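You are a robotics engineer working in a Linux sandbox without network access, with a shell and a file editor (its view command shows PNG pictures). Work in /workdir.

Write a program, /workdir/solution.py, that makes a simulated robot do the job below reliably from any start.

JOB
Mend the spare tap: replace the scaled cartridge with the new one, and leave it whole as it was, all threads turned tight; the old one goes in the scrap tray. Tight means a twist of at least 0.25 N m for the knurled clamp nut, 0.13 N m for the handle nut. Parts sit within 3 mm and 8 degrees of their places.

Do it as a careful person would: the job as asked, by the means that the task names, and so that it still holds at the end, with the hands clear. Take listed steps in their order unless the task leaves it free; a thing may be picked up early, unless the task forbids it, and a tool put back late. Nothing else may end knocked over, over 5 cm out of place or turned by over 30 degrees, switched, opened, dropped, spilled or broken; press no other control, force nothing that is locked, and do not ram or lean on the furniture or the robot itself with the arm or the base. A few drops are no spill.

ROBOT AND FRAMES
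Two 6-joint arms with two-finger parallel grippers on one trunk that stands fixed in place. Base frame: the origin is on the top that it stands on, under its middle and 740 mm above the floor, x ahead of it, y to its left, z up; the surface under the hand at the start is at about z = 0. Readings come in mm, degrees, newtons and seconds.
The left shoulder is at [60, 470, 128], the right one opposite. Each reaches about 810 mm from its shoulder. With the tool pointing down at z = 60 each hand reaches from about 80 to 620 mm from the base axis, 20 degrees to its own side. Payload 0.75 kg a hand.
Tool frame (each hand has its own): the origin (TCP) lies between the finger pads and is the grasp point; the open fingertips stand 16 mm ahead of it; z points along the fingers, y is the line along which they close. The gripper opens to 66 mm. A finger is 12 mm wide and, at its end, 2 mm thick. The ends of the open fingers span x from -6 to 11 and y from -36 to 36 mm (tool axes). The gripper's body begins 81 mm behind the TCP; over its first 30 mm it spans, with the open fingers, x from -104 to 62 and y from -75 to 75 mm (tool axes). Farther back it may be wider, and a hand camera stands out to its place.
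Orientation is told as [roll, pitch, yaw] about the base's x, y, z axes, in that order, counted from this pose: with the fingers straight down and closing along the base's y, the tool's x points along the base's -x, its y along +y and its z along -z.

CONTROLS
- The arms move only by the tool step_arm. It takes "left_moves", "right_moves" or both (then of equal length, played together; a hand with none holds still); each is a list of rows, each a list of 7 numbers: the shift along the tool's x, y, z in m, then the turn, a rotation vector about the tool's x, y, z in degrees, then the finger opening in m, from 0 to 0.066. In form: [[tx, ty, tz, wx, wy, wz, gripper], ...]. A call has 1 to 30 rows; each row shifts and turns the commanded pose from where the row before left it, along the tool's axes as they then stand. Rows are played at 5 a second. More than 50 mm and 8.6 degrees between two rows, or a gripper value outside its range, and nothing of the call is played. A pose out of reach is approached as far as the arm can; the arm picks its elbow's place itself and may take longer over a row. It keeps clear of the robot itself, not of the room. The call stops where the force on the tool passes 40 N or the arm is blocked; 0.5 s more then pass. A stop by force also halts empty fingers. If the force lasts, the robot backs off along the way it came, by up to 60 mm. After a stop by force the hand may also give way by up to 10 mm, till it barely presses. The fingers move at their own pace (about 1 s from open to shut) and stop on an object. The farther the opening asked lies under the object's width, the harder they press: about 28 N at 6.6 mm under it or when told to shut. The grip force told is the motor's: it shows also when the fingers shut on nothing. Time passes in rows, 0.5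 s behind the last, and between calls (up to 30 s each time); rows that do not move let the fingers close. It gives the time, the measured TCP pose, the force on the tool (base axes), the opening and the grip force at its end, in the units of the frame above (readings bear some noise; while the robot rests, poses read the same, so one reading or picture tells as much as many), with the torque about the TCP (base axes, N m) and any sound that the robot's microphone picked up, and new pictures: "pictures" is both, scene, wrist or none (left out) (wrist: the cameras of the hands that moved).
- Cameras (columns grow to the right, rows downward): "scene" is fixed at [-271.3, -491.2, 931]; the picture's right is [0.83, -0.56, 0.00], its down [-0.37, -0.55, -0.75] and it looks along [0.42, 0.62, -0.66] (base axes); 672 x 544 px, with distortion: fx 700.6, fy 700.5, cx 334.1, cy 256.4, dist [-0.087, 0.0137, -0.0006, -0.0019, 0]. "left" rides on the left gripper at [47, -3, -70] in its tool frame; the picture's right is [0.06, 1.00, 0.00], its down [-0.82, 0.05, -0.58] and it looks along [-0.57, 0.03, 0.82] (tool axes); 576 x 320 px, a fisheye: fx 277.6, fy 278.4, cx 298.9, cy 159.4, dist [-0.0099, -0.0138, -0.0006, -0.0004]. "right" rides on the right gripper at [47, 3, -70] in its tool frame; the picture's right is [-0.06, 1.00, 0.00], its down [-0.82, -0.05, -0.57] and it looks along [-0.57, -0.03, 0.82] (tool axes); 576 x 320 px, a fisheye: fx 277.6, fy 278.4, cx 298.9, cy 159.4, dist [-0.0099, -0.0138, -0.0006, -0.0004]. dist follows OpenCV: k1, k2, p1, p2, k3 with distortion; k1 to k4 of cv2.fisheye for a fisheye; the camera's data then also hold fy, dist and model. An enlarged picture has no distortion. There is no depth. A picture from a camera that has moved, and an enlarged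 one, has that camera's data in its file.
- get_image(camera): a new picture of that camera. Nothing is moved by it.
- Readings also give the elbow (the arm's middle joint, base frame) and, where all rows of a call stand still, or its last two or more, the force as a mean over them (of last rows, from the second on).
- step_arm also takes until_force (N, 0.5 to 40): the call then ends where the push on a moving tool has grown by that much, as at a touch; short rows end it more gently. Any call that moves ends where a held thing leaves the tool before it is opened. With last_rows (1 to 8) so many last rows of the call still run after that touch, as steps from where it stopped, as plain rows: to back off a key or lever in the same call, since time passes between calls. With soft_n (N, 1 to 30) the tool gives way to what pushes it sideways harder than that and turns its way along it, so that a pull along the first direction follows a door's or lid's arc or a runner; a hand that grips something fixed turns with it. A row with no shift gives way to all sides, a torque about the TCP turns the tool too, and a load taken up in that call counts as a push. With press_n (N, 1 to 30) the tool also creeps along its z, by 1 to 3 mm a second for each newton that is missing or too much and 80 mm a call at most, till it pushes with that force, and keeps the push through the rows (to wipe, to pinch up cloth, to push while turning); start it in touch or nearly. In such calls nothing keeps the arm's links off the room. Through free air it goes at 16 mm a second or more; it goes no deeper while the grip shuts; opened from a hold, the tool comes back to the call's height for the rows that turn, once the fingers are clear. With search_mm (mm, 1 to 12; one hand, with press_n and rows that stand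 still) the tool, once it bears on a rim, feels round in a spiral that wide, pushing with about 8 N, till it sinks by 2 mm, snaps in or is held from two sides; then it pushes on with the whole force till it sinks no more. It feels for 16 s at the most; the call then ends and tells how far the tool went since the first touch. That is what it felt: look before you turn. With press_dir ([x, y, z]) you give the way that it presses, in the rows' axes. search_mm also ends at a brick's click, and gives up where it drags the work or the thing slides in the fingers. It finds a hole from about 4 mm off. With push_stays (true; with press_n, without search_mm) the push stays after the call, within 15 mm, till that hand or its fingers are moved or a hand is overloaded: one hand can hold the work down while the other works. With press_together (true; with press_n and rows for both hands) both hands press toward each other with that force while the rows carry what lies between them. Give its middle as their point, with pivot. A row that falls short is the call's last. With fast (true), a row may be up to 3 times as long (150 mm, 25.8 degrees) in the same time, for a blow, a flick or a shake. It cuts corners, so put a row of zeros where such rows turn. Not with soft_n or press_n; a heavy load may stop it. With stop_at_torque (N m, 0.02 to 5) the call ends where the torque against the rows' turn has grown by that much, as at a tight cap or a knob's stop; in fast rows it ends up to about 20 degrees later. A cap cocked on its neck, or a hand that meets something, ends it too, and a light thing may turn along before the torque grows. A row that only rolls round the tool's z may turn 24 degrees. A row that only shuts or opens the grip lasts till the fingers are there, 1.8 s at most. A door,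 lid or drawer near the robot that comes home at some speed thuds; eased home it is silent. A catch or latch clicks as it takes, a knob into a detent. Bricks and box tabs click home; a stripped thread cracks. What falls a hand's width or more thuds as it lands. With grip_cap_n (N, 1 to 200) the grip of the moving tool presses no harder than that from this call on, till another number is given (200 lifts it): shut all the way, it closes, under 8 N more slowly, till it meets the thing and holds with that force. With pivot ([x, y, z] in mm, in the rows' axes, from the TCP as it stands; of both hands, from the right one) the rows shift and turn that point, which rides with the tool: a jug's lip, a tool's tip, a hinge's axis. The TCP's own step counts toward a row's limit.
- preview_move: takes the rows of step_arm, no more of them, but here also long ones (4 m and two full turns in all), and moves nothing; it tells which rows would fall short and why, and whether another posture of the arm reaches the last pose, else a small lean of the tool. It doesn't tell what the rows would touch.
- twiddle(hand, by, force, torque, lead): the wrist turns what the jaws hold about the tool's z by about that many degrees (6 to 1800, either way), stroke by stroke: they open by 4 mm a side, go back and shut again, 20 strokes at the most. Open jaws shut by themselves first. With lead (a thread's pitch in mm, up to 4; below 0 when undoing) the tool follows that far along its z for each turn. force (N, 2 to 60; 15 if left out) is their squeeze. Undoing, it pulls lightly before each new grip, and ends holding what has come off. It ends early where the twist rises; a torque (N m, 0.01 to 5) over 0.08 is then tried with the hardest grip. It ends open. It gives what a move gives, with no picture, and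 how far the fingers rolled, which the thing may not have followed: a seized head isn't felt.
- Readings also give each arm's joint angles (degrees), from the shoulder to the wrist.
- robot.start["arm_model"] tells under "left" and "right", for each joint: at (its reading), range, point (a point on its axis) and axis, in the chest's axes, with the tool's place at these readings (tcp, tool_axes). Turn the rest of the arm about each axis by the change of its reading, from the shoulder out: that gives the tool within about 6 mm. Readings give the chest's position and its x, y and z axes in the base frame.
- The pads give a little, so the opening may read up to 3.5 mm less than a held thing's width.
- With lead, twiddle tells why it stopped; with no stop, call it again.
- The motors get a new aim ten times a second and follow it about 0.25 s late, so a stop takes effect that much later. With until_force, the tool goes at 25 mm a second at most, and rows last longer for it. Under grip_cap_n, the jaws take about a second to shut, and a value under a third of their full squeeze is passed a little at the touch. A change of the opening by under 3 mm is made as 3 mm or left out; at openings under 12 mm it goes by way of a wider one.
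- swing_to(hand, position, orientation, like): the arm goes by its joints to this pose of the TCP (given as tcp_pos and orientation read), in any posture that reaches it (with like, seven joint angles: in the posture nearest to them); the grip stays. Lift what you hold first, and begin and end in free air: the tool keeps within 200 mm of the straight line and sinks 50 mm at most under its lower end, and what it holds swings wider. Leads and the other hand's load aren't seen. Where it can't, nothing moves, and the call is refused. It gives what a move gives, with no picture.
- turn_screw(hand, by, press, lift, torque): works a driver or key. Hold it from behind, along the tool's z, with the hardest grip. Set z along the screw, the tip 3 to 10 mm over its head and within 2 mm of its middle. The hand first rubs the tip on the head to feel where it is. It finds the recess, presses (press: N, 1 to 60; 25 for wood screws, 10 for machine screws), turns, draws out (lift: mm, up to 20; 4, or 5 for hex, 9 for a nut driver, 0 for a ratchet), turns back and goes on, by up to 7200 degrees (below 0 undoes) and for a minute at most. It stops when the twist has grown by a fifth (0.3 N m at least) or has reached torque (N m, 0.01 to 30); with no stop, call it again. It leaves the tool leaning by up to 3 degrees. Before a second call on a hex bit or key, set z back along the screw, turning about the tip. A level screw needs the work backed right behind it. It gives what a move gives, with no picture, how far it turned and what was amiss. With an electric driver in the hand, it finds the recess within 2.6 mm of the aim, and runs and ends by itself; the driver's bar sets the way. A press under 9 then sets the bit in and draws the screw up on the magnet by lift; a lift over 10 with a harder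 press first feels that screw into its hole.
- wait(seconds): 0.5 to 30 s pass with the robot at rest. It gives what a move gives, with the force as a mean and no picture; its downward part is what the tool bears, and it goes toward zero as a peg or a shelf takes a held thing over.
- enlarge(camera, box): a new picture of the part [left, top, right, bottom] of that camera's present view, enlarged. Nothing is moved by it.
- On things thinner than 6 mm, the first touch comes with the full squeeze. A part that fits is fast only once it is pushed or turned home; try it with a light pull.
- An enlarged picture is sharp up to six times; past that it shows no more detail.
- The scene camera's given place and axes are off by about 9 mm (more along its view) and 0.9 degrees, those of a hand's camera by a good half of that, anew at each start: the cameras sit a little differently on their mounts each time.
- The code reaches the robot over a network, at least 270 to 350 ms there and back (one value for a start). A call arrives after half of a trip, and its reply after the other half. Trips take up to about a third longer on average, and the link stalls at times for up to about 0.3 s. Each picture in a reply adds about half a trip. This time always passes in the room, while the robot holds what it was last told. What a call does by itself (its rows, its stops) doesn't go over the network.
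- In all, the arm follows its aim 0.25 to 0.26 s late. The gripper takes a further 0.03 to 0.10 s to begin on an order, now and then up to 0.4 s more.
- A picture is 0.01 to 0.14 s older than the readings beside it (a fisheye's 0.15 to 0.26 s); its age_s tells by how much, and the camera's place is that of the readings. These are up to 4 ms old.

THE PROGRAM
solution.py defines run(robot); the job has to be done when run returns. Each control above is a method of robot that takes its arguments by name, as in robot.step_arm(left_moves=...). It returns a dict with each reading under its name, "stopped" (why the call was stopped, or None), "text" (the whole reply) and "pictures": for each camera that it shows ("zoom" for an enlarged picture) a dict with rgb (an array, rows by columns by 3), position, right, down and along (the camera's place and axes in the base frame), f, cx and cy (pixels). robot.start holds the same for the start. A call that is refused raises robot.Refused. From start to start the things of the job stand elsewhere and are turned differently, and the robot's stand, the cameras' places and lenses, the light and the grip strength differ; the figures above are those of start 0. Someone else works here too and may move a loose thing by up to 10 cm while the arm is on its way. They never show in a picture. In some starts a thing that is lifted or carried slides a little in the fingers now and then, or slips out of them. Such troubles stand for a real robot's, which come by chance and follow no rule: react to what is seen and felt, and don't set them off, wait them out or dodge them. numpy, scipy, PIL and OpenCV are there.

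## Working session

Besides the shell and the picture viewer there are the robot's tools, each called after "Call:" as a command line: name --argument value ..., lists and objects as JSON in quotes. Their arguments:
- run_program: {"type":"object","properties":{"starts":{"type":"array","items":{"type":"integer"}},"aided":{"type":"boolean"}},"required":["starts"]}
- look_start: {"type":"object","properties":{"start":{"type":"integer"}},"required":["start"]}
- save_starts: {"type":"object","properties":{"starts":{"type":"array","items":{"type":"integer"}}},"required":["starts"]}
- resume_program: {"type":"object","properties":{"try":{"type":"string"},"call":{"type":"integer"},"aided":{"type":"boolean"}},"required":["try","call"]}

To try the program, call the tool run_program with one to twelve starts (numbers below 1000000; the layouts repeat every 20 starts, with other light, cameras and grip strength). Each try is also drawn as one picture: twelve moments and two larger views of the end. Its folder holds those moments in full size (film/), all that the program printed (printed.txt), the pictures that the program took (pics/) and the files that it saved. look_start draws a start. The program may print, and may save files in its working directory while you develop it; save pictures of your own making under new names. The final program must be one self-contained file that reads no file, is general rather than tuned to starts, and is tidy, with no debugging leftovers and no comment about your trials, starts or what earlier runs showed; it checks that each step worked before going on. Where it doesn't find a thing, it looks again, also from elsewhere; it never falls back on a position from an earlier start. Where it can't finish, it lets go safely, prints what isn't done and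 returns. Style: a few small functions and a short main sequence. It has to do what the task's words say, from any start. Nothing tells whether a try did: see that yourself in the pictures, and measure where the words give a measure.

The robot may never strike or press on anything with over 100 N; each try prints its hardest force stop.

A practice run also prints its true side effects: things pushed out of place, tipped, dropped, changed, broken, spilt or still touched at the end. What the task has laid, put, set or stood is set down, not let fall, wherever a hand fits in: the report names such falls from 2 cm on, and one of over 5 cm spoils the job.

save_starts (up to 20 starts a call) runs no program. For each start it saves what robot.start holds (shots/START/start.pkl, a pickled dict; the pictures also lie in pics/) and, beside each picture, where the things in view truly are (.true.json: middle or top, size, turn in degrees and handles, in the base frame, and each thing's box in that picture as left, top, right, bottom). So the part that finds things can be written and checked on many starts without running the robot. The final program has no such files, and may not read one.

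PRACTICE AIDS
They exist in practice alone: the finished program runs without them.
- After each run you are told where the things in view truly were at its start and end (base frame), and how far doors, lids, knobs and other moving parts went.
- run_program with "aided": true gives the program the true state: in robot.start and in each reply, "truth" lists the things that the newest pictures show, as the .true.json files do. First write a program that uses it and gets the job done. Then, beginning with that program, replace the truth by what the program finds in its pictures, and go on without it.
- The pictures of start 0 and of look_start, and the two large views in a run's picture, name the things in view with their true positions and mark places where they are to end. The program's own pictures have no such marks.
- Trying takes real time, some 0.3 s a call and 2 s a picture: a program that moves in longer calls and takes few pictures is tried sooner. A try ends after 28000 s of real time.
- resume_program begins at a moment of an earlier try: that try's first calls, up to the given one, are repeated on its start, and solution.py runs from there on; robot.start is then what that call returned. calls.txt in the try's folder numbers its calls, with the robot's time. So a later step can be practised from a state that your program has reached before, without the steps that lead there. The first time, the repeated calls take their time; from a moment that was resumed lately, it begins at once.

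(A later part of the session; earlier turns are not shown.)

```bash
cd /workdir && ls dev tmp | head -100 && wc -l dev/c*.py
```

```text
dev:
base.py
c1_geometry.py
c2_arm.py
c3_edges.py
c4_slab.py
c5_parts.py
c6_tap.py
c6a_room.py
c7_hand.py
c8_table.py
c9_job.py
dbg.py
e1.py
e10.py
e11.py
e2.py
e3.py
e4.py
e5.py
e6.py
e7.py
e8.py
e9.py
ev.sh
fits.py
geo.py
mk.sh
off.py
old
out.sh
sfm.py
show.py
v032

tmp:
020_start0.npy
020_start7.npy
a.png
b.png
cal0.pkl
cal1.pkl
cal2.pkl
cov.py
elbow.py
ev1.py
ev2.py
leaf.py
m0.png
m1.png
m2.png
m3.png
m4.png
nutfit.py
p.py
p2.py
refit.py
refit2.py
sfm_005_start0.pkl
sfm_005_start1.pkl
sfm_005_start2.pkl
slide.py
sp.py
t.py
t1.py
t2.py
t3.py
t4.py
t5.py
t6.py
t7.py
t8.py
t9.py
tw.py
  121 dev/c1_geometry.py
  221 dev/c2_arm.py
  156 dev/c3_edges.py
  121 dev/c4_slab.py
   60 dev/c5_parts.py
   91 dev/c6_tap.py
   58 dev/c6a_room.py
  216 dev/c7_hand.py
  129 dev/c8_table.py
    1 dev/c9_job.py
 1174 total
```

```bash
cd /workdir && cat dev/c1_geometry.py dev/c2_arm.py
```

```text
import itertools

import cv2
import numpy as np
from numpy.linalg import inv, norm
from scipy.optimize import least_squares
from scipy.spatial.transform import Rotation


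class Trouble(Exception):
    """A step did not work."""


# ---------------------------------------------------------------- geometry (mm, degrees)

DOWN = np.diag([-1.0, 1.0, -1.0, 1.0])


def frame(x=0.0, y=0.0, z=0.0, rx=0.0, ry=0.0, rz=0.0):
    """The 4 x 4 pose with this shift and this rotation vector."""
    pose = np.eye(4)
    pose[:3, :3] = cv2.Rodrigues(np.radians([rx, ry, rz]))[0]
    pose[:3, 3] = x, y, z
    return pose


def raised(pose, height):
    return frame(z=height) @ pose


def numbers(pose):
    """The shift and the rotation vector of a pose."""
    return np.r_[pose[:3, 3], Rotation.from_matrix(pose[:3, :3]).as_rotvec(degrees=True)]


def difference(pose, other):
    """The shift and the rotation vector that lead from the other pose to this one, in the base's axes."""
    return np.r_[pose[:3, 3] - other[:3, 3], numbers(pose @ inv(other))[3:]]


def from_axes(axes, origin):
    pose = np.eye(4)
    pose[:3, :3] = Rotation.from_matrix(np.array(axes, float).T).as_matrix()
    pose[:3, 3] = origin
    return pose


def apply(pose, points):
    return np.asarray(points, float) @ pose[:3, :3].T + pose[:3, 3]


def bearing(vector):
    return np.degrees(np.arctan2(vector[1], vector[0]))


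def direction(angle):
    return np.array([np.cos(np.radians(angle)), np.sin(np.radians(angle))])


def heading(pose):
    return wrap(bearing(pose[:2, 1]) - 90)


def lean(pose):
    return np.degrees(np.arccos(min(1.0, abs(pose[2, 2]))))


def wrap(angle, period=360.0):
    return (angle + period / 2) % period - period / 2


def hanging(x, y, z, yaw=0.0, pitch=0.0):
    """The tool pose with the fingers down, or pitched toward the bearing yaw, which the hand camera faces."""
    return frame(x, y, z, rz=yaw) @ DOWN @ frame(ry=-pitch)


class View:
    """A picture of the hand camera (a fisheye, or an enlargement without distortion) and the camera's pose."""

    def __init__(self, picture, pose=None, joints=None):
        self.rgb, self.lens, self.joints = picture.get("rgb"), picture, joints
        self.pose = from_axes([picture[k] for k in ("right", "down", "along")], picture["position"]) if pose is None else pose
        self.focal = np.array([picture["f"], picture.get("fy", picture["f"])])
        self.centre = np.array([picture["cx"], picture["cy"]])

    def project(self, points, pose=None):
        local = apply(inv(self.pose if pose is None else pose), points)
        flat, depth = local[..., :2], local[..., 2:]
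        if "dist" in self.lens:
            off = norm(flat, axis=-1, keepdims=True) + 1e-9
            angle = np.arctan2(off, depth)
            flat = flat / off * angle * np.polyval([*self.lens["dist"][::-1], 1], np.minimum(angle, 1.5) ** 2)
        else:
            flat = flat / np.maximum(depth, 1e-3)
        return flat * self.focal + self.centre

    def scale(self, place):
        """Pixels per mm at the origin of a pose."""
        return self.focal[0] / norm(place[:3, 3] - self.pose[:3, 3])

    def sights(self, pixels):
        """The directions of pixels in the camera's own axes."""
        flat = ((np.asarray(pixels, float) - self.centre) / self.focal).reshape(-1, 1, 2)
        if "dist" in self.lens:
            flat = cv2.fisheye.undistortPoints(flat, np.eye(3), np.array(self.lens["dist"], float))
        return np.c_[flat[:, 0], np.ones(len(flat))]

    def on_level(self, pixels, z):
        return meet_level(self.pose, self.sights(pixels), z)

    def plan(self, corner, size, z, step):
        """The picture as a plan of the level z; rows run along y."""
        x, y = np.meshgrid(corner[0] + step * np.arange(size[0]), corner[1] + step * np.arange(size[1]))
        pixels = self.project(np.dstack([x, y, np.full(x.shape, float(z))])).astype(np.float32)
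        return cv2.remap(self.rgb, pixels[..., 0], pixels[..., 1], cv2.INTER_CUBIC)


def meet_level(camera, sights, z):
    rays = sights @ camera[:3, :3].T
    return camera[:3, 3] + rays * ((z - camera[2, 3]) / rays[:, 2:])



# ---------------------------------------------------------------- the arm

JOINTS = [0, 1, 3, 4, 5, 6]
SAG = np.array([0, -0.7, -1.1, 0, 0.55, 0])              # aim minus angle, under the arm's own weight
FRICTION = np.array([0.12, 0.36, 0.3, 0.08, 0.1, 0.15])  # how far a joint trails its aim
ELBOW_Y = 503.0                                          # farther out, the elbow would meet the side wall
OPEN = 66.0
TIPS = 16.0


class Arm:
    """The left arm, steered by its true pose: the readings, corrected by joint offsets that are found on the spot."""

    def __init__(self, robot):
        self.robot = robot
        model = robot.start["arm_model"]["left"]
        chest = from_axes(robot.start["chest axes"], robot.start["chest position"])
        self.home = np.array(model["at"])[JOINTS]
        self.limits = np.array(model["range"])[JOINTS] + [3, -3]
        self.limits[2:5] = np.clip(self.limits[2:5], [[22], [-100], [12]], [[180], [100], [180]])
        self.points = apply(chest, np.array(model["point"])[JOINTS])
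        self.axes = np.array(model["axis"])[JOINTS] @ chest[:3, :3].T
        self.axes /= norm(self.axes, axis=1, keepdims=True)
        self.tool = chest @ from_axes(model["tool_axes"], model["tcp"])
        self.shoulder = self.points[0, :2]
        self.offsets = np.zeros(6)
        self.opening = OPEN
        self.note(robot.start)
        self.aim = self.joints + SAG
        self.anchor()
        self.lens = {key: value for key, value in robot.start["pictures"]["left"].items() if key != "rgb"}
        self.mount = inv(self.pose) @ View(self.lens).pose

    def forward(self, joints):
        """The tool pose at these joint angles, its change per degree of each, and the elbow's place."""
        chain, points, axes = np.eye(4), [], []
        for point, axis, angle in zip(self.points, self.axes, joints - self.home):
            points.append(apply(chain, point))
            axes.append(chain[:3, :3] @ axis)
            turn = frame(0, 0, 0, *axis * angle)
            turn[:3, 3] = point - turn[:3, :3] @ point
            chain = chain @ turn
        pose = chain @ self.tool
        return pose, np.c_[np.radians(np.cross(axes, pose[:3, 3] - points)), axes].T, points[2]

    def inverse(self, goal, joints):
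        for _ in range(40):
            pose, slopes, _ = self.forward(joints)
            miss = difference(goal, pose)
            if norm(miss) < 0.005:
                return joints
            step = np.linalg.lstsq(slopes, miss, rcond=1e-4)[0]
            joints = joints + step / max(1.0, abs(step).max() / 25)
        raise Trouble("a pose is out of reach")

    def solve(self, goal):
        """The joint readings at which the tool truly has this pose."""
        waist = -self.outward(goal)
        joints = self.inverse(goal, np.array([waist, 0, 100, 0, 80, waist + heading(goal)])) - self.offsets
        joints[5] = wrap(joints[5])
        if (joints != joints.clip(*self.limits.T)).any() or self.forward(joints)[2][1] > ELBOW_Y:
            raise Trouble("a pose is out of reach")
        return joints

    def reaches(self, goal):
        try:
            self.solve(goal)
        except Trouble:
            return False
        return True

    def outward(self, pose):
        """The bearing of a place from the shoulder."""
        return bearing(pose[:2, 3] - self.shoulder)

    def note(self, reply):
        read = frame(*reply["left_tcp_pos"])
        read[:3, :3] = Rotation.from_euler("xyz", reply["left_orientation"], degrees=True).as_matrix()
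        self.joints = self.inverse(read @ DOWN, np.array(reply["left_joint angles"], float)[JOINTS])
        self.width = float(reply["left_grip_width"])
        self.force, self.moment = np.array(reply["left_contact_force"]), np.array(reply["left_moment"])
        self.reply = reply

    def pose_at(self, joints):
        return self.forward(joints + self.offsets)[0]

    @property
    def pose(self):
        return self.pose_at(self.joints)

    @property
    def planned(self):
        return self.pose_at(self.plan)

    def anchor(self):
        """Plans the next way from where the arm has truly got to."""
        self.plan = self.joints
        self.aim = self.joints + SAG + np.clip(self.aim - self.joints - SAG, -FRICTION, FRICTION)

    def send(self, rows, rest):
        """Plays rows, and some more that stand still."""
        rows = rows + [[0, 0, 0, 0, 0, 0, self.opening / 1000]] * rest
        for first in range(0, len(rows), 30):
            self.note(self.robot.step_arm(left_moves=rows[first:first + 30]))
            if self.reply["stopped"]:
                self.aim = self.joints + SAG
                self.anchor()
                raise Trouble(f"the arm was stopped ({self.reply['stopped']})")

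    def play(self, aims, rest=1):
        """Runs through these joint aims, a row for each."""
        rows = []
        for aim in aims:
            step = numbers(inv(self.forward(self.aim)[0]) @ self.forward(aim)[0])
            rows.append([*(step[:3] / 1000).tolist(), *step[3:].tolist(), self.opening / 1000])
            self.aim = aim
        self.send(rows, rest)

    def line(self, goal, pace):
        """Joint angles along the way to a pose, about pace mm apart; it bends round the shoulder, to keep the elbow in."""
        start, turn = self.planned, self.solve(goal) - self.plan
        ends = np.array([[norm(pose[:2, 3] - self.shoulder), self.outward(pose), pose[2, 3]] for pose in (start, goal)])
        swing = abs(turn[5] - turn[0]) + abs(turn[3]) + abs(turn[1] + turn[2] + turn[4])
        count = int(max(norm(goal[:3, 3] - start[:3, 3]) / pace, swing / 6.5)) + 1
        way = []
        for share in np.arange(1, count + 1) / count:
            joints = self.plan + share * turn + self.offsets
            pose = self.forward(joints)[0]
            radius, angle, z = ends[0] + share * (ends[1] - ends[0])
            pose[:3, 3] = *self.shoulder + radius * direction(angle), z
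            way.append(self.inverse(pose, joints) - self.offsets)
        return way

    def glide(self, goal, pace=30.0, rest=1):
        """Carries the plan on to a pose, with each joint's aim led by its friction."""
        lead, last, aims = self.aim - self.plan - SAG, self.plan, []
        for self.plan in self.line(goal, pace):
            moving = abs(self.plan - last) > 0.04
            lead = np.where(moving, FRICTION * np.sign(self.plan - last), lead)
            last = np.where(moving, self.plan, last)
            aims.append(self.plan + SAG + lead)
        self.play(aims, rest)

    def move(self, goal, pace=30.0, rest=1):
        """Goes to a pose through free air."""
        self.anchor()
        self.glide(goal, pace, rest)

    def travel(self, goal, height, pace=30.0):
        """Goes up to a height, across, and down to a pose."""
        if norm(goal[:2, 3] - self.pose[:2, 3]) > 15:
            if self.pose[2, 3] < height - 5:
                self.move(self.within_reach(frame(z=height - self.pose[2, 3]) @ self.pose), pace / 2)
            if goal[2, 3] < height - 5:
                self.move(self.within_reach(frame(z=height - goal[2, 3]) @ goal), pace)
        self.move(goal, pace, rest=2)

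    def within_reach(self, pose):
        """The pose, shifted toward the shoulder or away from it as far as it takes."""
        for shift in sorted(range(-200, 130, 10), key=abs):
            shifted = frame(*shift * direction(self.outward(pose))) @ pose
            if self.reaches(shifted):
                return shifted
        raise Trouble("a pose is out of reach")

    def settle(self, goal, point, within=0.35, pace=12.0):
        """Goes to a pose, then shakes the sticking wrist loose till a point of the tool stands right over its goal."""
        self.move(goal, pace)
        for attempt in range(30):
            miss = difference(self.pose @ point, goal @ point)
            if abs(miss[2]) > 1.0 + attempt / 30 or norm(miss[:2]) > 2.5 or norm(miss[3:5]) > 0.7 or abs(miss[5]) > 0.8:
                self.move(goal, pace)
            elif norm(miss[:2]) > within * (1 + attempt / 20):
                self.kick(-miss[:2], point, 0.6)
            else:
                break
        self.anchor()

    def kick(self, shift, point, share=1.0):
        """Shifts a point of the tool sideways by the two wrist joints, with a jerk that breaks their friction."""
        here = self.pose @ point
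        slopes = np.array([difference(self.pose_at(self.joints + step) @ point, here)[:2] for step in np.eye(6)[3:5]]).T
        step = np.r_[0, 0, 0, np.linalg.solve(slopes, shift), 0]
        step[abs(step) < 0.06] = 0
        self.plan = self.plan + share * step
        self.play([self.aim + share * step + 0.4 * np.sign(step), self.aim + share * step], rest=0)

    def stir(self, radius):
        """Circles and twists the aim a little, so that a part which bears on a rim slips in."""
        centre, angles = self.forward(self.aim)[0], np.arange(45, 721, 45)
        self.play([self.inverse(frame(*radius * np.sin(np.radians(angle / 4)) * direction(angle)) @ centre
                                @ frame(rz=5 * np.sin(np.radians(angle / 2))), self.aim) for angle in angles])

    def roll(self, angle, rise=0.0):
        """Turns the last joint alone, anticlockwise from above, while the tool follows a thread."""
        count = int(abs(angle) / 20) + 1
        row = [0, 0, -rise / count / 1000, 0, 0, -angle / count, self.opening / 1000]
        change = np.linalg.solve(self.forward(self.joints)[1], [0, 0, rise, 0, 0, 0]) + [0, 0, 0, 0, 0, angle]
        self.plan, self.aim = self.plan + change, self.aim + change
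        self.send([row] * count, rest=4)

    def grip(self, opening):
        self.opening = float(np.clip(opening, 0, OPEN))
        self.send([], rest=2)

    def look(self):
        picture = self.robot.get_image(camera="left")["pictures"]["left"]
        return View(picture, self.pose @ self.mount, self.joints)

    def zoom(self, box):
        picture = self.robot.enlarge(camera="left", box=[int(round(edge)) for edge in box])["pictures"]["zoom"]
        return View(picture, self.pose @ self.mount, self.joints)

    def zoom_on(self, points, margin=14):
        """An enlarged picture of these points."""
        pixels = View(self.lens, self.pose @ self.mount).project(points.reshape(-1, 3))
        half = np.clip(np.ptp(pixels, axis=0).max() / 2 + margin, 48, 159)
        middle = np.clip((pixels.min(axis=0) + pixels.max(axis=0)) / 2, half, [576 - half, 320 - half])
        return self.zoom([*middle - half, *middle + half])
```

```bash
cd /workdir && cat dev/c3_edges.py dev/c4_slab.py
```

```text
# ---------------------------------------------------------------- fitting outlines to pictures

def polyline(corners, spacing=0.7):
    """Short pieces (first point, second point) along a chain of corners."""
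    pieces = []
    for a, b in zip(np.array(corners, float)[:-1], np.array(corners, float)[1:]):
        count = int(norm(b - a) / spacing) + 1
        points = a + (b - a) * (np.arange(count)[:, None] + 0.5) / count
        pieces.append(np.stack([points, points + (b - a) / norm(b - a) * 0.05], axis=1))
    return np.concatenate(pieces)


def circle(radius, z):
    angles = np.linspace(0, 2 * np.pi, int(5 * radius) + 10, endpoint=False)[:, None] + [0, 0.002]
    return np.dstack([radius * np.cos(angles), radius * np.sin(angles), np.full(angles.shape, float(z))])


def sample(image, pixels):
    pixels = pixels.astype(np.float32)
    return cv2.remap(image, pixels[..., 0], pixels[..., 1], cv2.INTER_LINEAR, borderMode=cv2.BORDER_REPLICATE)


def across(view, pieces):
    """Where pieces of an outline lie in a picture, their normals there, and which of them are in it."""
    ends = view.project(pieces)
    pixels, along = ends[..., 0, :], ends[..., 1, :] - ends[..., 0, :]
    normals = along[..., ::-1] * [1, -1] / (norm(along, axis=-1, keepdims=True) + 1e-9)
    return pixels, normals, ((pixels > 3) & (pixels < np.array(view.rgb.shape[1::-1]) - 4)).all(axis=-1)


def tones(view):
    if not hasattr(view, "tones"):
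        view.tones = cv2.GaussianBlur(np.log(view.rgb.astype(np.float32) + 12), (0, 0), 1.0)
    return view.tones


def nearest_edges(view, pieces, reach):
    """For each piece, the strongest edge within reach pixels: its place, its normal and a weight from 0 to 1."""
    pixels, normals, inside = across(view, pieces)
    steps = np.arange(-reach - 1, reach + 1.1, 0.5)
    line = pixels[:, None] + steps[:, None] * normals[:, None]
    side = normals[:, None, ::-1] * [1, -1]
    profile = sum(sample(tones(view), line + shift * side) for shift in (-1.5, 0, 1.5)) / 3
    slope = norm(profile[:, 2:] - profile[:, :-2], axis=2)
    left, mid, right = slope[:, :-2], slope[:, 1:-1], slope[:, 2:]
    peak = (mid >= left) & (mid > right)
    best = (np.minimum(mid, 0.15) * peak * np.exp(-0.5 * (steps[2:-2] / (0.7 * reach)) ** 2)).argmax(axis=1)
    left, mid, right, peak = (a[np.arange(len(best)), best] for a in (left, mid, right, peak))
    shift = steps[2:-2][best] + np.clip(0.25 * (right - left) / (2 * mid - left - right + 1e-9), -0.5, 0.5)
    return pixels + shift[:, None] * normals, normals, inside * peak * np.clip((mid - 0.012) / 0.05, 0, 1)


def fit_edges(views, outlines, about, guess, spread):
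    """Moves each view's outline, given in the frame about, onto edges; gives the six numbers and the share on edges."""
    guess = found = np.array(guess, float)
    prior = np.diag(np.array(spread, float) ** -2)

    def misses(values):
        return np.concatenate([((view.project(apply(about @ frame(*values), outline[:, 0])) - pixels) * normals).sum(axis=1)
                               for view, outline, (pixels, normals, _) in zip(views, outlines, edges)])
    scale = views[0].scale(about)
    close = max(1.2, 0.25 * scale)
    for reach in np.geomspace(np.clip(1.6 * scale, 3, 14), 2 * close, 4).round():
        edges = [nearest_edges(view, apply(about @ frame(*found), outline), reach) for view, outline in zip(views, outlines)]
        weights = np.concatenate([edge[2] for edge in edges])
        for _ in range(4):
            miss = misses(found)
            slopes = np.array([(misses(found + step) - miss) / 0.02 for step in 0.02 * np.eye(6)]).T
            trust = weights / (1 + (miss / (0.3 * reach)) ** 2) ** 2 / 8
            found = found - np.linalg.solve(slopes.T @ (trust[:, None] * slopes) + prior,
                                            slopes.T @ (trust * miss) + prior @ (found - guess))
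    return found, np.mean(weights * (abs(misses(found)) < close))


def best_guesses(views, outlines, about, spans, count):
    """Tries a grid of six numbers within spans; gives the few, well apart, whose outlines run best along edges."""
    step = max(1.0, 2.2 / views[0].scale(about))
    steps = step * np.r_[1, 1, 1, [np.degrees(1 / norm(outlines[0], axis=2).max())] * 3]
    ranges = [np.arange(-(span // size), span // size + 1) * size for span, size in zip(spans, steps)]
    grid = np.stack(np.meshgrid(*ranges), axis=-1).reshape(-1, 6)
    scores = np.zeros(len(grid))
    for view, outline in zip(views, outlines):
        gx, gy = cv2.Sobel(tones(view), -1, 1, 0) / 8, cv2.Sobel(tones(view), -1, 0, 1) / 8
        xx, yy, xy = (gx * gx).sum(axis=2), (gy * gy).sum(axis=2), (gx * gy).sum(axis=2)
        field = np.dstack([xx - yy, 2 * xy]) / (xx + yy + 0.015 ** 2)[..., None]
        field = cv2.GaussianBlur(field, (0, 0), 0.3 * step * view.scale(about))
        outline = outline[::len(outline) // 120 + 1]
        for chunk in np.array_split(np.arange(len(grid)), len(grid) // 2000 + 1):
            turns = Rotation.from_rotvec(grid[chunk, 3:], degrees=True).as_matrix()
            pieces = np.einsum("gij,pej->gpei", turns, outline) + grid[chunk, None, None, :3]
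            pixels, normals, inside = across(view, apply(about, pieces))
            along = sample(field, pixels) * np.dstack([normals[..., 0] ** 2 - normals[..., 1] ** 2, 2 * normals.prod(axis=2)])
            scores[chunk] += (along.sum(axis=2) * inside).mean(axis=1)
    best = []
    while len(best) < count and scores.max() > -np.inf:
        best.append(grid[scores.argmax()])
        scores[(abs(grid - best[-1]) < 2.5 * steps).all(axis=1)] = -np.inf
    return best


def fit_outline(views, outline, guess, about, spans, spread, count=4):
    """The pose near guess at which outline(eye) fits the views best, and its share on edges.

    The search reaches as far as spans along and round the axes of the frame about; spread tells how free each is.
    """
    outlines = [apply(inv(about) @ guess, outline(apply(inv(guess), view.pose[:3, 3]))) for view in views]
    starts = [np.zeros(6)] + (best_guesses(views, outlines, about, spans, count) if any(spans) else [])
    fits = [fit_edges(views, outlines, about, start, spread) for start in starts]
    found, share = max(fits, key=lambda fit: fit[1] + 0.03 * (fit is fits[0]))
    return about @ frame(*found) @ inv(about) @ guess, share


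class Shape:
    """A turned shape: barrels (radius, foot, top), further rims (radius, z), and the lines of a key that points to +y."""

    def __init__(self, barrels, rims, key=()):
        self.barrels, self.rims, self.key = barrels, rims, key
        self.radius, self.height = barrels[0][0], max(z for _, z in rims)

    def seen(self, pieces, eye):
        """The pieces that no barrel hides from the point eye."""
        points, rays = pieces[:, 0].T, (eye - pieces[:, 0]).T + 1e-9
        nearest = -(points[:2] * rays[:2]).sum(axis=0) / (rays[:2] ** 2).sum(axis=0)
        hidden = np.zeros(len(pieces), bool)
        for radius, foot, top in self.barrels:
            enters, leaves = np.sort(([[foot + 0.2], [top - 0.2]] - points[2]) / rays[2], axis=0).clip(0, 1)
            hidden |= (enters < leaves) & (norm(points[:2] + nearest.clip(enters, leaves) * rays[:2], axis=0) < radius - 0.15)
        return pieces[~hidden]

    def round(self, eye):
        """The round part of the outline, as seen from the point eye."""
        pieces = [circle(*rim) for rim in self.rims]
        for radius, foot, top in self.barrels:
            pieces += [circle(radius, foot), circle(radius, top)]
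            if norm(eye[:2]) > 1.5 * radius:
                for side in (-1, 1):
                    x, y = radius * direction(bearing(eye) + side * np.degrees(np.arccos(radius / norm(eye[:2]))))
                    pieces.append(polyline([(x, y, foot), (x, y, top)], 1.3))
        return self.seen(np.concatenate(pieces), eye)

    def keyed(self, _):
        return np.concatenate([polyline(chain) for chain in self.key])

    def whole(self, eye):
        return np.concatenate([self.round(eye), self.seen(self.keyed(eye), eye)]) if self.key else self.round(eye)

    def fit(self, views, guess, about, spans, spread):
        """Fits the body first, then turns the key into place; gives the pose and the share on edges."""
        body = self.round if spans[5] > 20 else self.whole
        pose, share = fit_outline(views, body, guess, about, [*spans[:5], 0], [*spread[:5], 0.01])
        if self.key and spans[5]:
            axis = pose @ frame(z=self.barrels[0][2])
            pose, _ = fit_outline(views, self.keyed, pose, axis, [0] * 5 + [spans[5]], [0.01] * 5 + [10])
            pose, share = fit_outline(views, self.whole, pose, pose @ inv(guess) @ about, [0] * 6, spread)
        return pose, share

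# ---------------------------------------------------------------- the granite slab as a calibration target

SLAB_TOP = 33.0
PLAN_STEP, PLAN_SIZE, PATCH = 0.5, 600, 14


class Slab:
    """The speckles of the tap's slab: they calibrate the arm and tell where the hand camera is."""

    def __init__(self, middle):
        self.corner = np.array(middle[:2]) - PLAN_STEP * PLAN_SIZE / 2
        self.height = SLAB_TOP
        self.patches = {}

    def grain(self, view):
        """A plan of the slab's level with even contrast, and where it shows speckles."""
        plan = view.plan(self.corner, (PLAN_SIZE, PLAN_SIZE), self.height, PLAN_STEP)
        grey = np.log(cv2.cvtColor(plan, cv2.COLOR_RGB2GRAY).astype(np.float32) + 15)
        detail = cv2.GaussianBlur(grey, (0, 0), 1) - cv2.GaussianBlur(grey, (0, 0), 5)
        busy = cv2.blur((abs(detail) > 0.035).astype(np.float32), (2 * PATCH + 1,) * 2)
        whole = cv2.erode(plan.max(axis=2), np.ones((2 * PATCH + 9,) * 2)) > 0
        return detail / np.sqrt(cv2.GaussianBlur(detail ** 2, (0, 0), 8) + 1e-3), (busy > 0.55) & whole

    def middle(self, view):
        """The middle of the largest speckled patch in a view, or None."""
        count, _, stats, centres = cv2.connectedComponentsWithStats(self.grain(view)[1].astype(np.uint8))
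        if count > 1 and stats[1:, 4].max() * PLAN_STEP ** 2 > 3000:
            return self.points(centres[1 + stats[1:, 4].argmax()])[0, :2]

    def cut(self, view, spacing):
        grain, speckled = self.grain(view)
        spots = range(60, PLAN_SIZE - 60, spacing)
        return {(x, y): grain[y - PATCH:y + PATCH + 1, x - PATCH:x + PATCH + 1] for x in spots for y in spots if speckled[y, x]}

    def points(self, cells):
        cells = np.array(cells, float).reshape(-1, 2)
        return np.c_[self.corner + PLAN_STEP * cells, np.full(len(cells), self.height)]

    @staticmethod
    def match(patches, grain, reach):
        """The cells of the patches that are found in a plan, where they are found, and how well."""
        cells, places, scores = [], [], []
        for (x, y), patch in patches.items():
            half = PATCH + reach
            score = cv2.matchTemplate(grain[y - half:y + half + 1, x - half:x + half + 1], patch, cv2.TM_CCOEFF_NORMED)
            row, column = np.unravel_index(score.argmax(), score.shape)
            if score[row, column] > 0.72 and 0 < min(row, column) and max(row, column) < 2 * reach:
                peaks = score[row, column - 1:column + 2], score[row - 1:row + 2, column]
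                fine = [(c - a) / (4 * b - 2 * a - 2 * c + 1e-9) for a, b, c in peaks]
                cells.append((x, y))
                places.append((x + column - reach + fine[0], y + row - reach + fine[1]))
                scores.append(score[row, column])
        return cells, places, scores

    def pairs(self, views, reach, spacing):
        grains = [self.grain(view)[0] for view in views]
        for i, view in enumerate(views):
            patches = self.cut(view, spacing)
            for k in range(i + 1, len(views)):
                cells, places, _ = self.match(patches, grains[k], reach)
                if len(cells) >= 8:
                    yield (i, view.sights(view.project(self.points(cells))),
                           k, views[k].sights(views[k].project(self.points(places))))

    def calibrate(self, arm, views):
        """Finds the joint offsets and the camera mount with which all views show the speckles in the same places."""
        mount, spread = arm.mount, np.r_[0.3, 0.3, 6, 6, 6, 3, 3, 0.7, 0.7, 5, np.tile([0.25] * 3 + [0.06] * 3, len(views))]
        found = np.zeros(len(spread))

        def cameras(values):
            arm.offsets = np.r_[0, values[:5]]
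            arm.mount = frame(*values[5:7], 0, *values[7:9]) @ mount
            self.height = SLAB_TOP + values[9]
            return [arm.pose_at(view.joints) @ arm.mount @ frame(*play) for view, play in zip(views, values[10:].reshape(-1, 6))]

        def misses(values):
            poses = cameras(values)
            return np.concatenate([(meet_level(poses[i], a, self.height) - meet_level(poses[k], b, self.height))[:, :2]
                                   for i, a, k, b in pairs])
        for reach, spacing, scales in ((44, 28, (10, 3, 1, 0.5)), (8, 14, (0.5, 0.2, 0.1))):
            pairs = list(self.pairs(views, reach, spacing))
            if len(pairs) < len(views):
                raise Trouble("too few views show the tap's slab")
            for scale in scales:
                miss = misses(found)
                trust = np.repeat(1 / (1 + (norm(miss, axis=1) / scale) ** 2) ** 2, 2) / max(scale, 0.2) ** 2
                slopes = np.array([(misses(found + step) - miss).ravel() / 0.01 for step in 0.01 * np.eye(len(found))]).T
                found = found - np.linalg.solve(slopes.T @ (trust[:, None] * slopes) + np.diag(spread ** -2.0),
                                                slopes.T @ (trust * miss.ravel()) + found / spread ** 2)
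            for view, pose in zip(views, cameras(found)):
                view.pose = pose
        if np.median(norm(misses(found), axis=1)) > 0.25:
            raise Trouble("the arm could not be calibrated")
        self.keep(views)

    def keep(self, views):
        """Keeps, for each cell, the patch that the other views confirm best."""
        grains, best = [self.grain(view)[0] for view in views], {}
        for i, view in enumerate(views):
            patches, support = self.cut(view, 12), {}
            for grain in grains[:i] + grains[i + 1:]:
                for cell, _, score in zip(*self.match(patches, grain, 2)):
                    support[cell] = support.get(cell, 0) + (score - 0.7) ** 2
            for cell, score in support.items():
                if score > best.get(cell, 0.03):
                    best[cell], self.patches[cell] = score, patches[cell]

    def locate(self, picture, guess):
        """The pose of a picture's camera as the speckles tell it, or None."""
        view = View(picture, guess)
        for reach in (24, 4):
            cells, places, _ = self.match(self.patches, self.grain(view)[0], reach)
            if len(cells) < 25:
                return None
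            points, pixels, guess = self.points(cells), view.project(self.points(places)), view.pose
            fit = least_squares(lambda step: (view.project(points, guess @ frame(*step)) - pixels).ravel(),
                                np.zeros(6), loss="soft_l1", f_scale=0.1)
            view.pose = guess @ frame(*fit.x)
        return view.pose if np.median(abs(fit.fun)) < 0.3 else None
```

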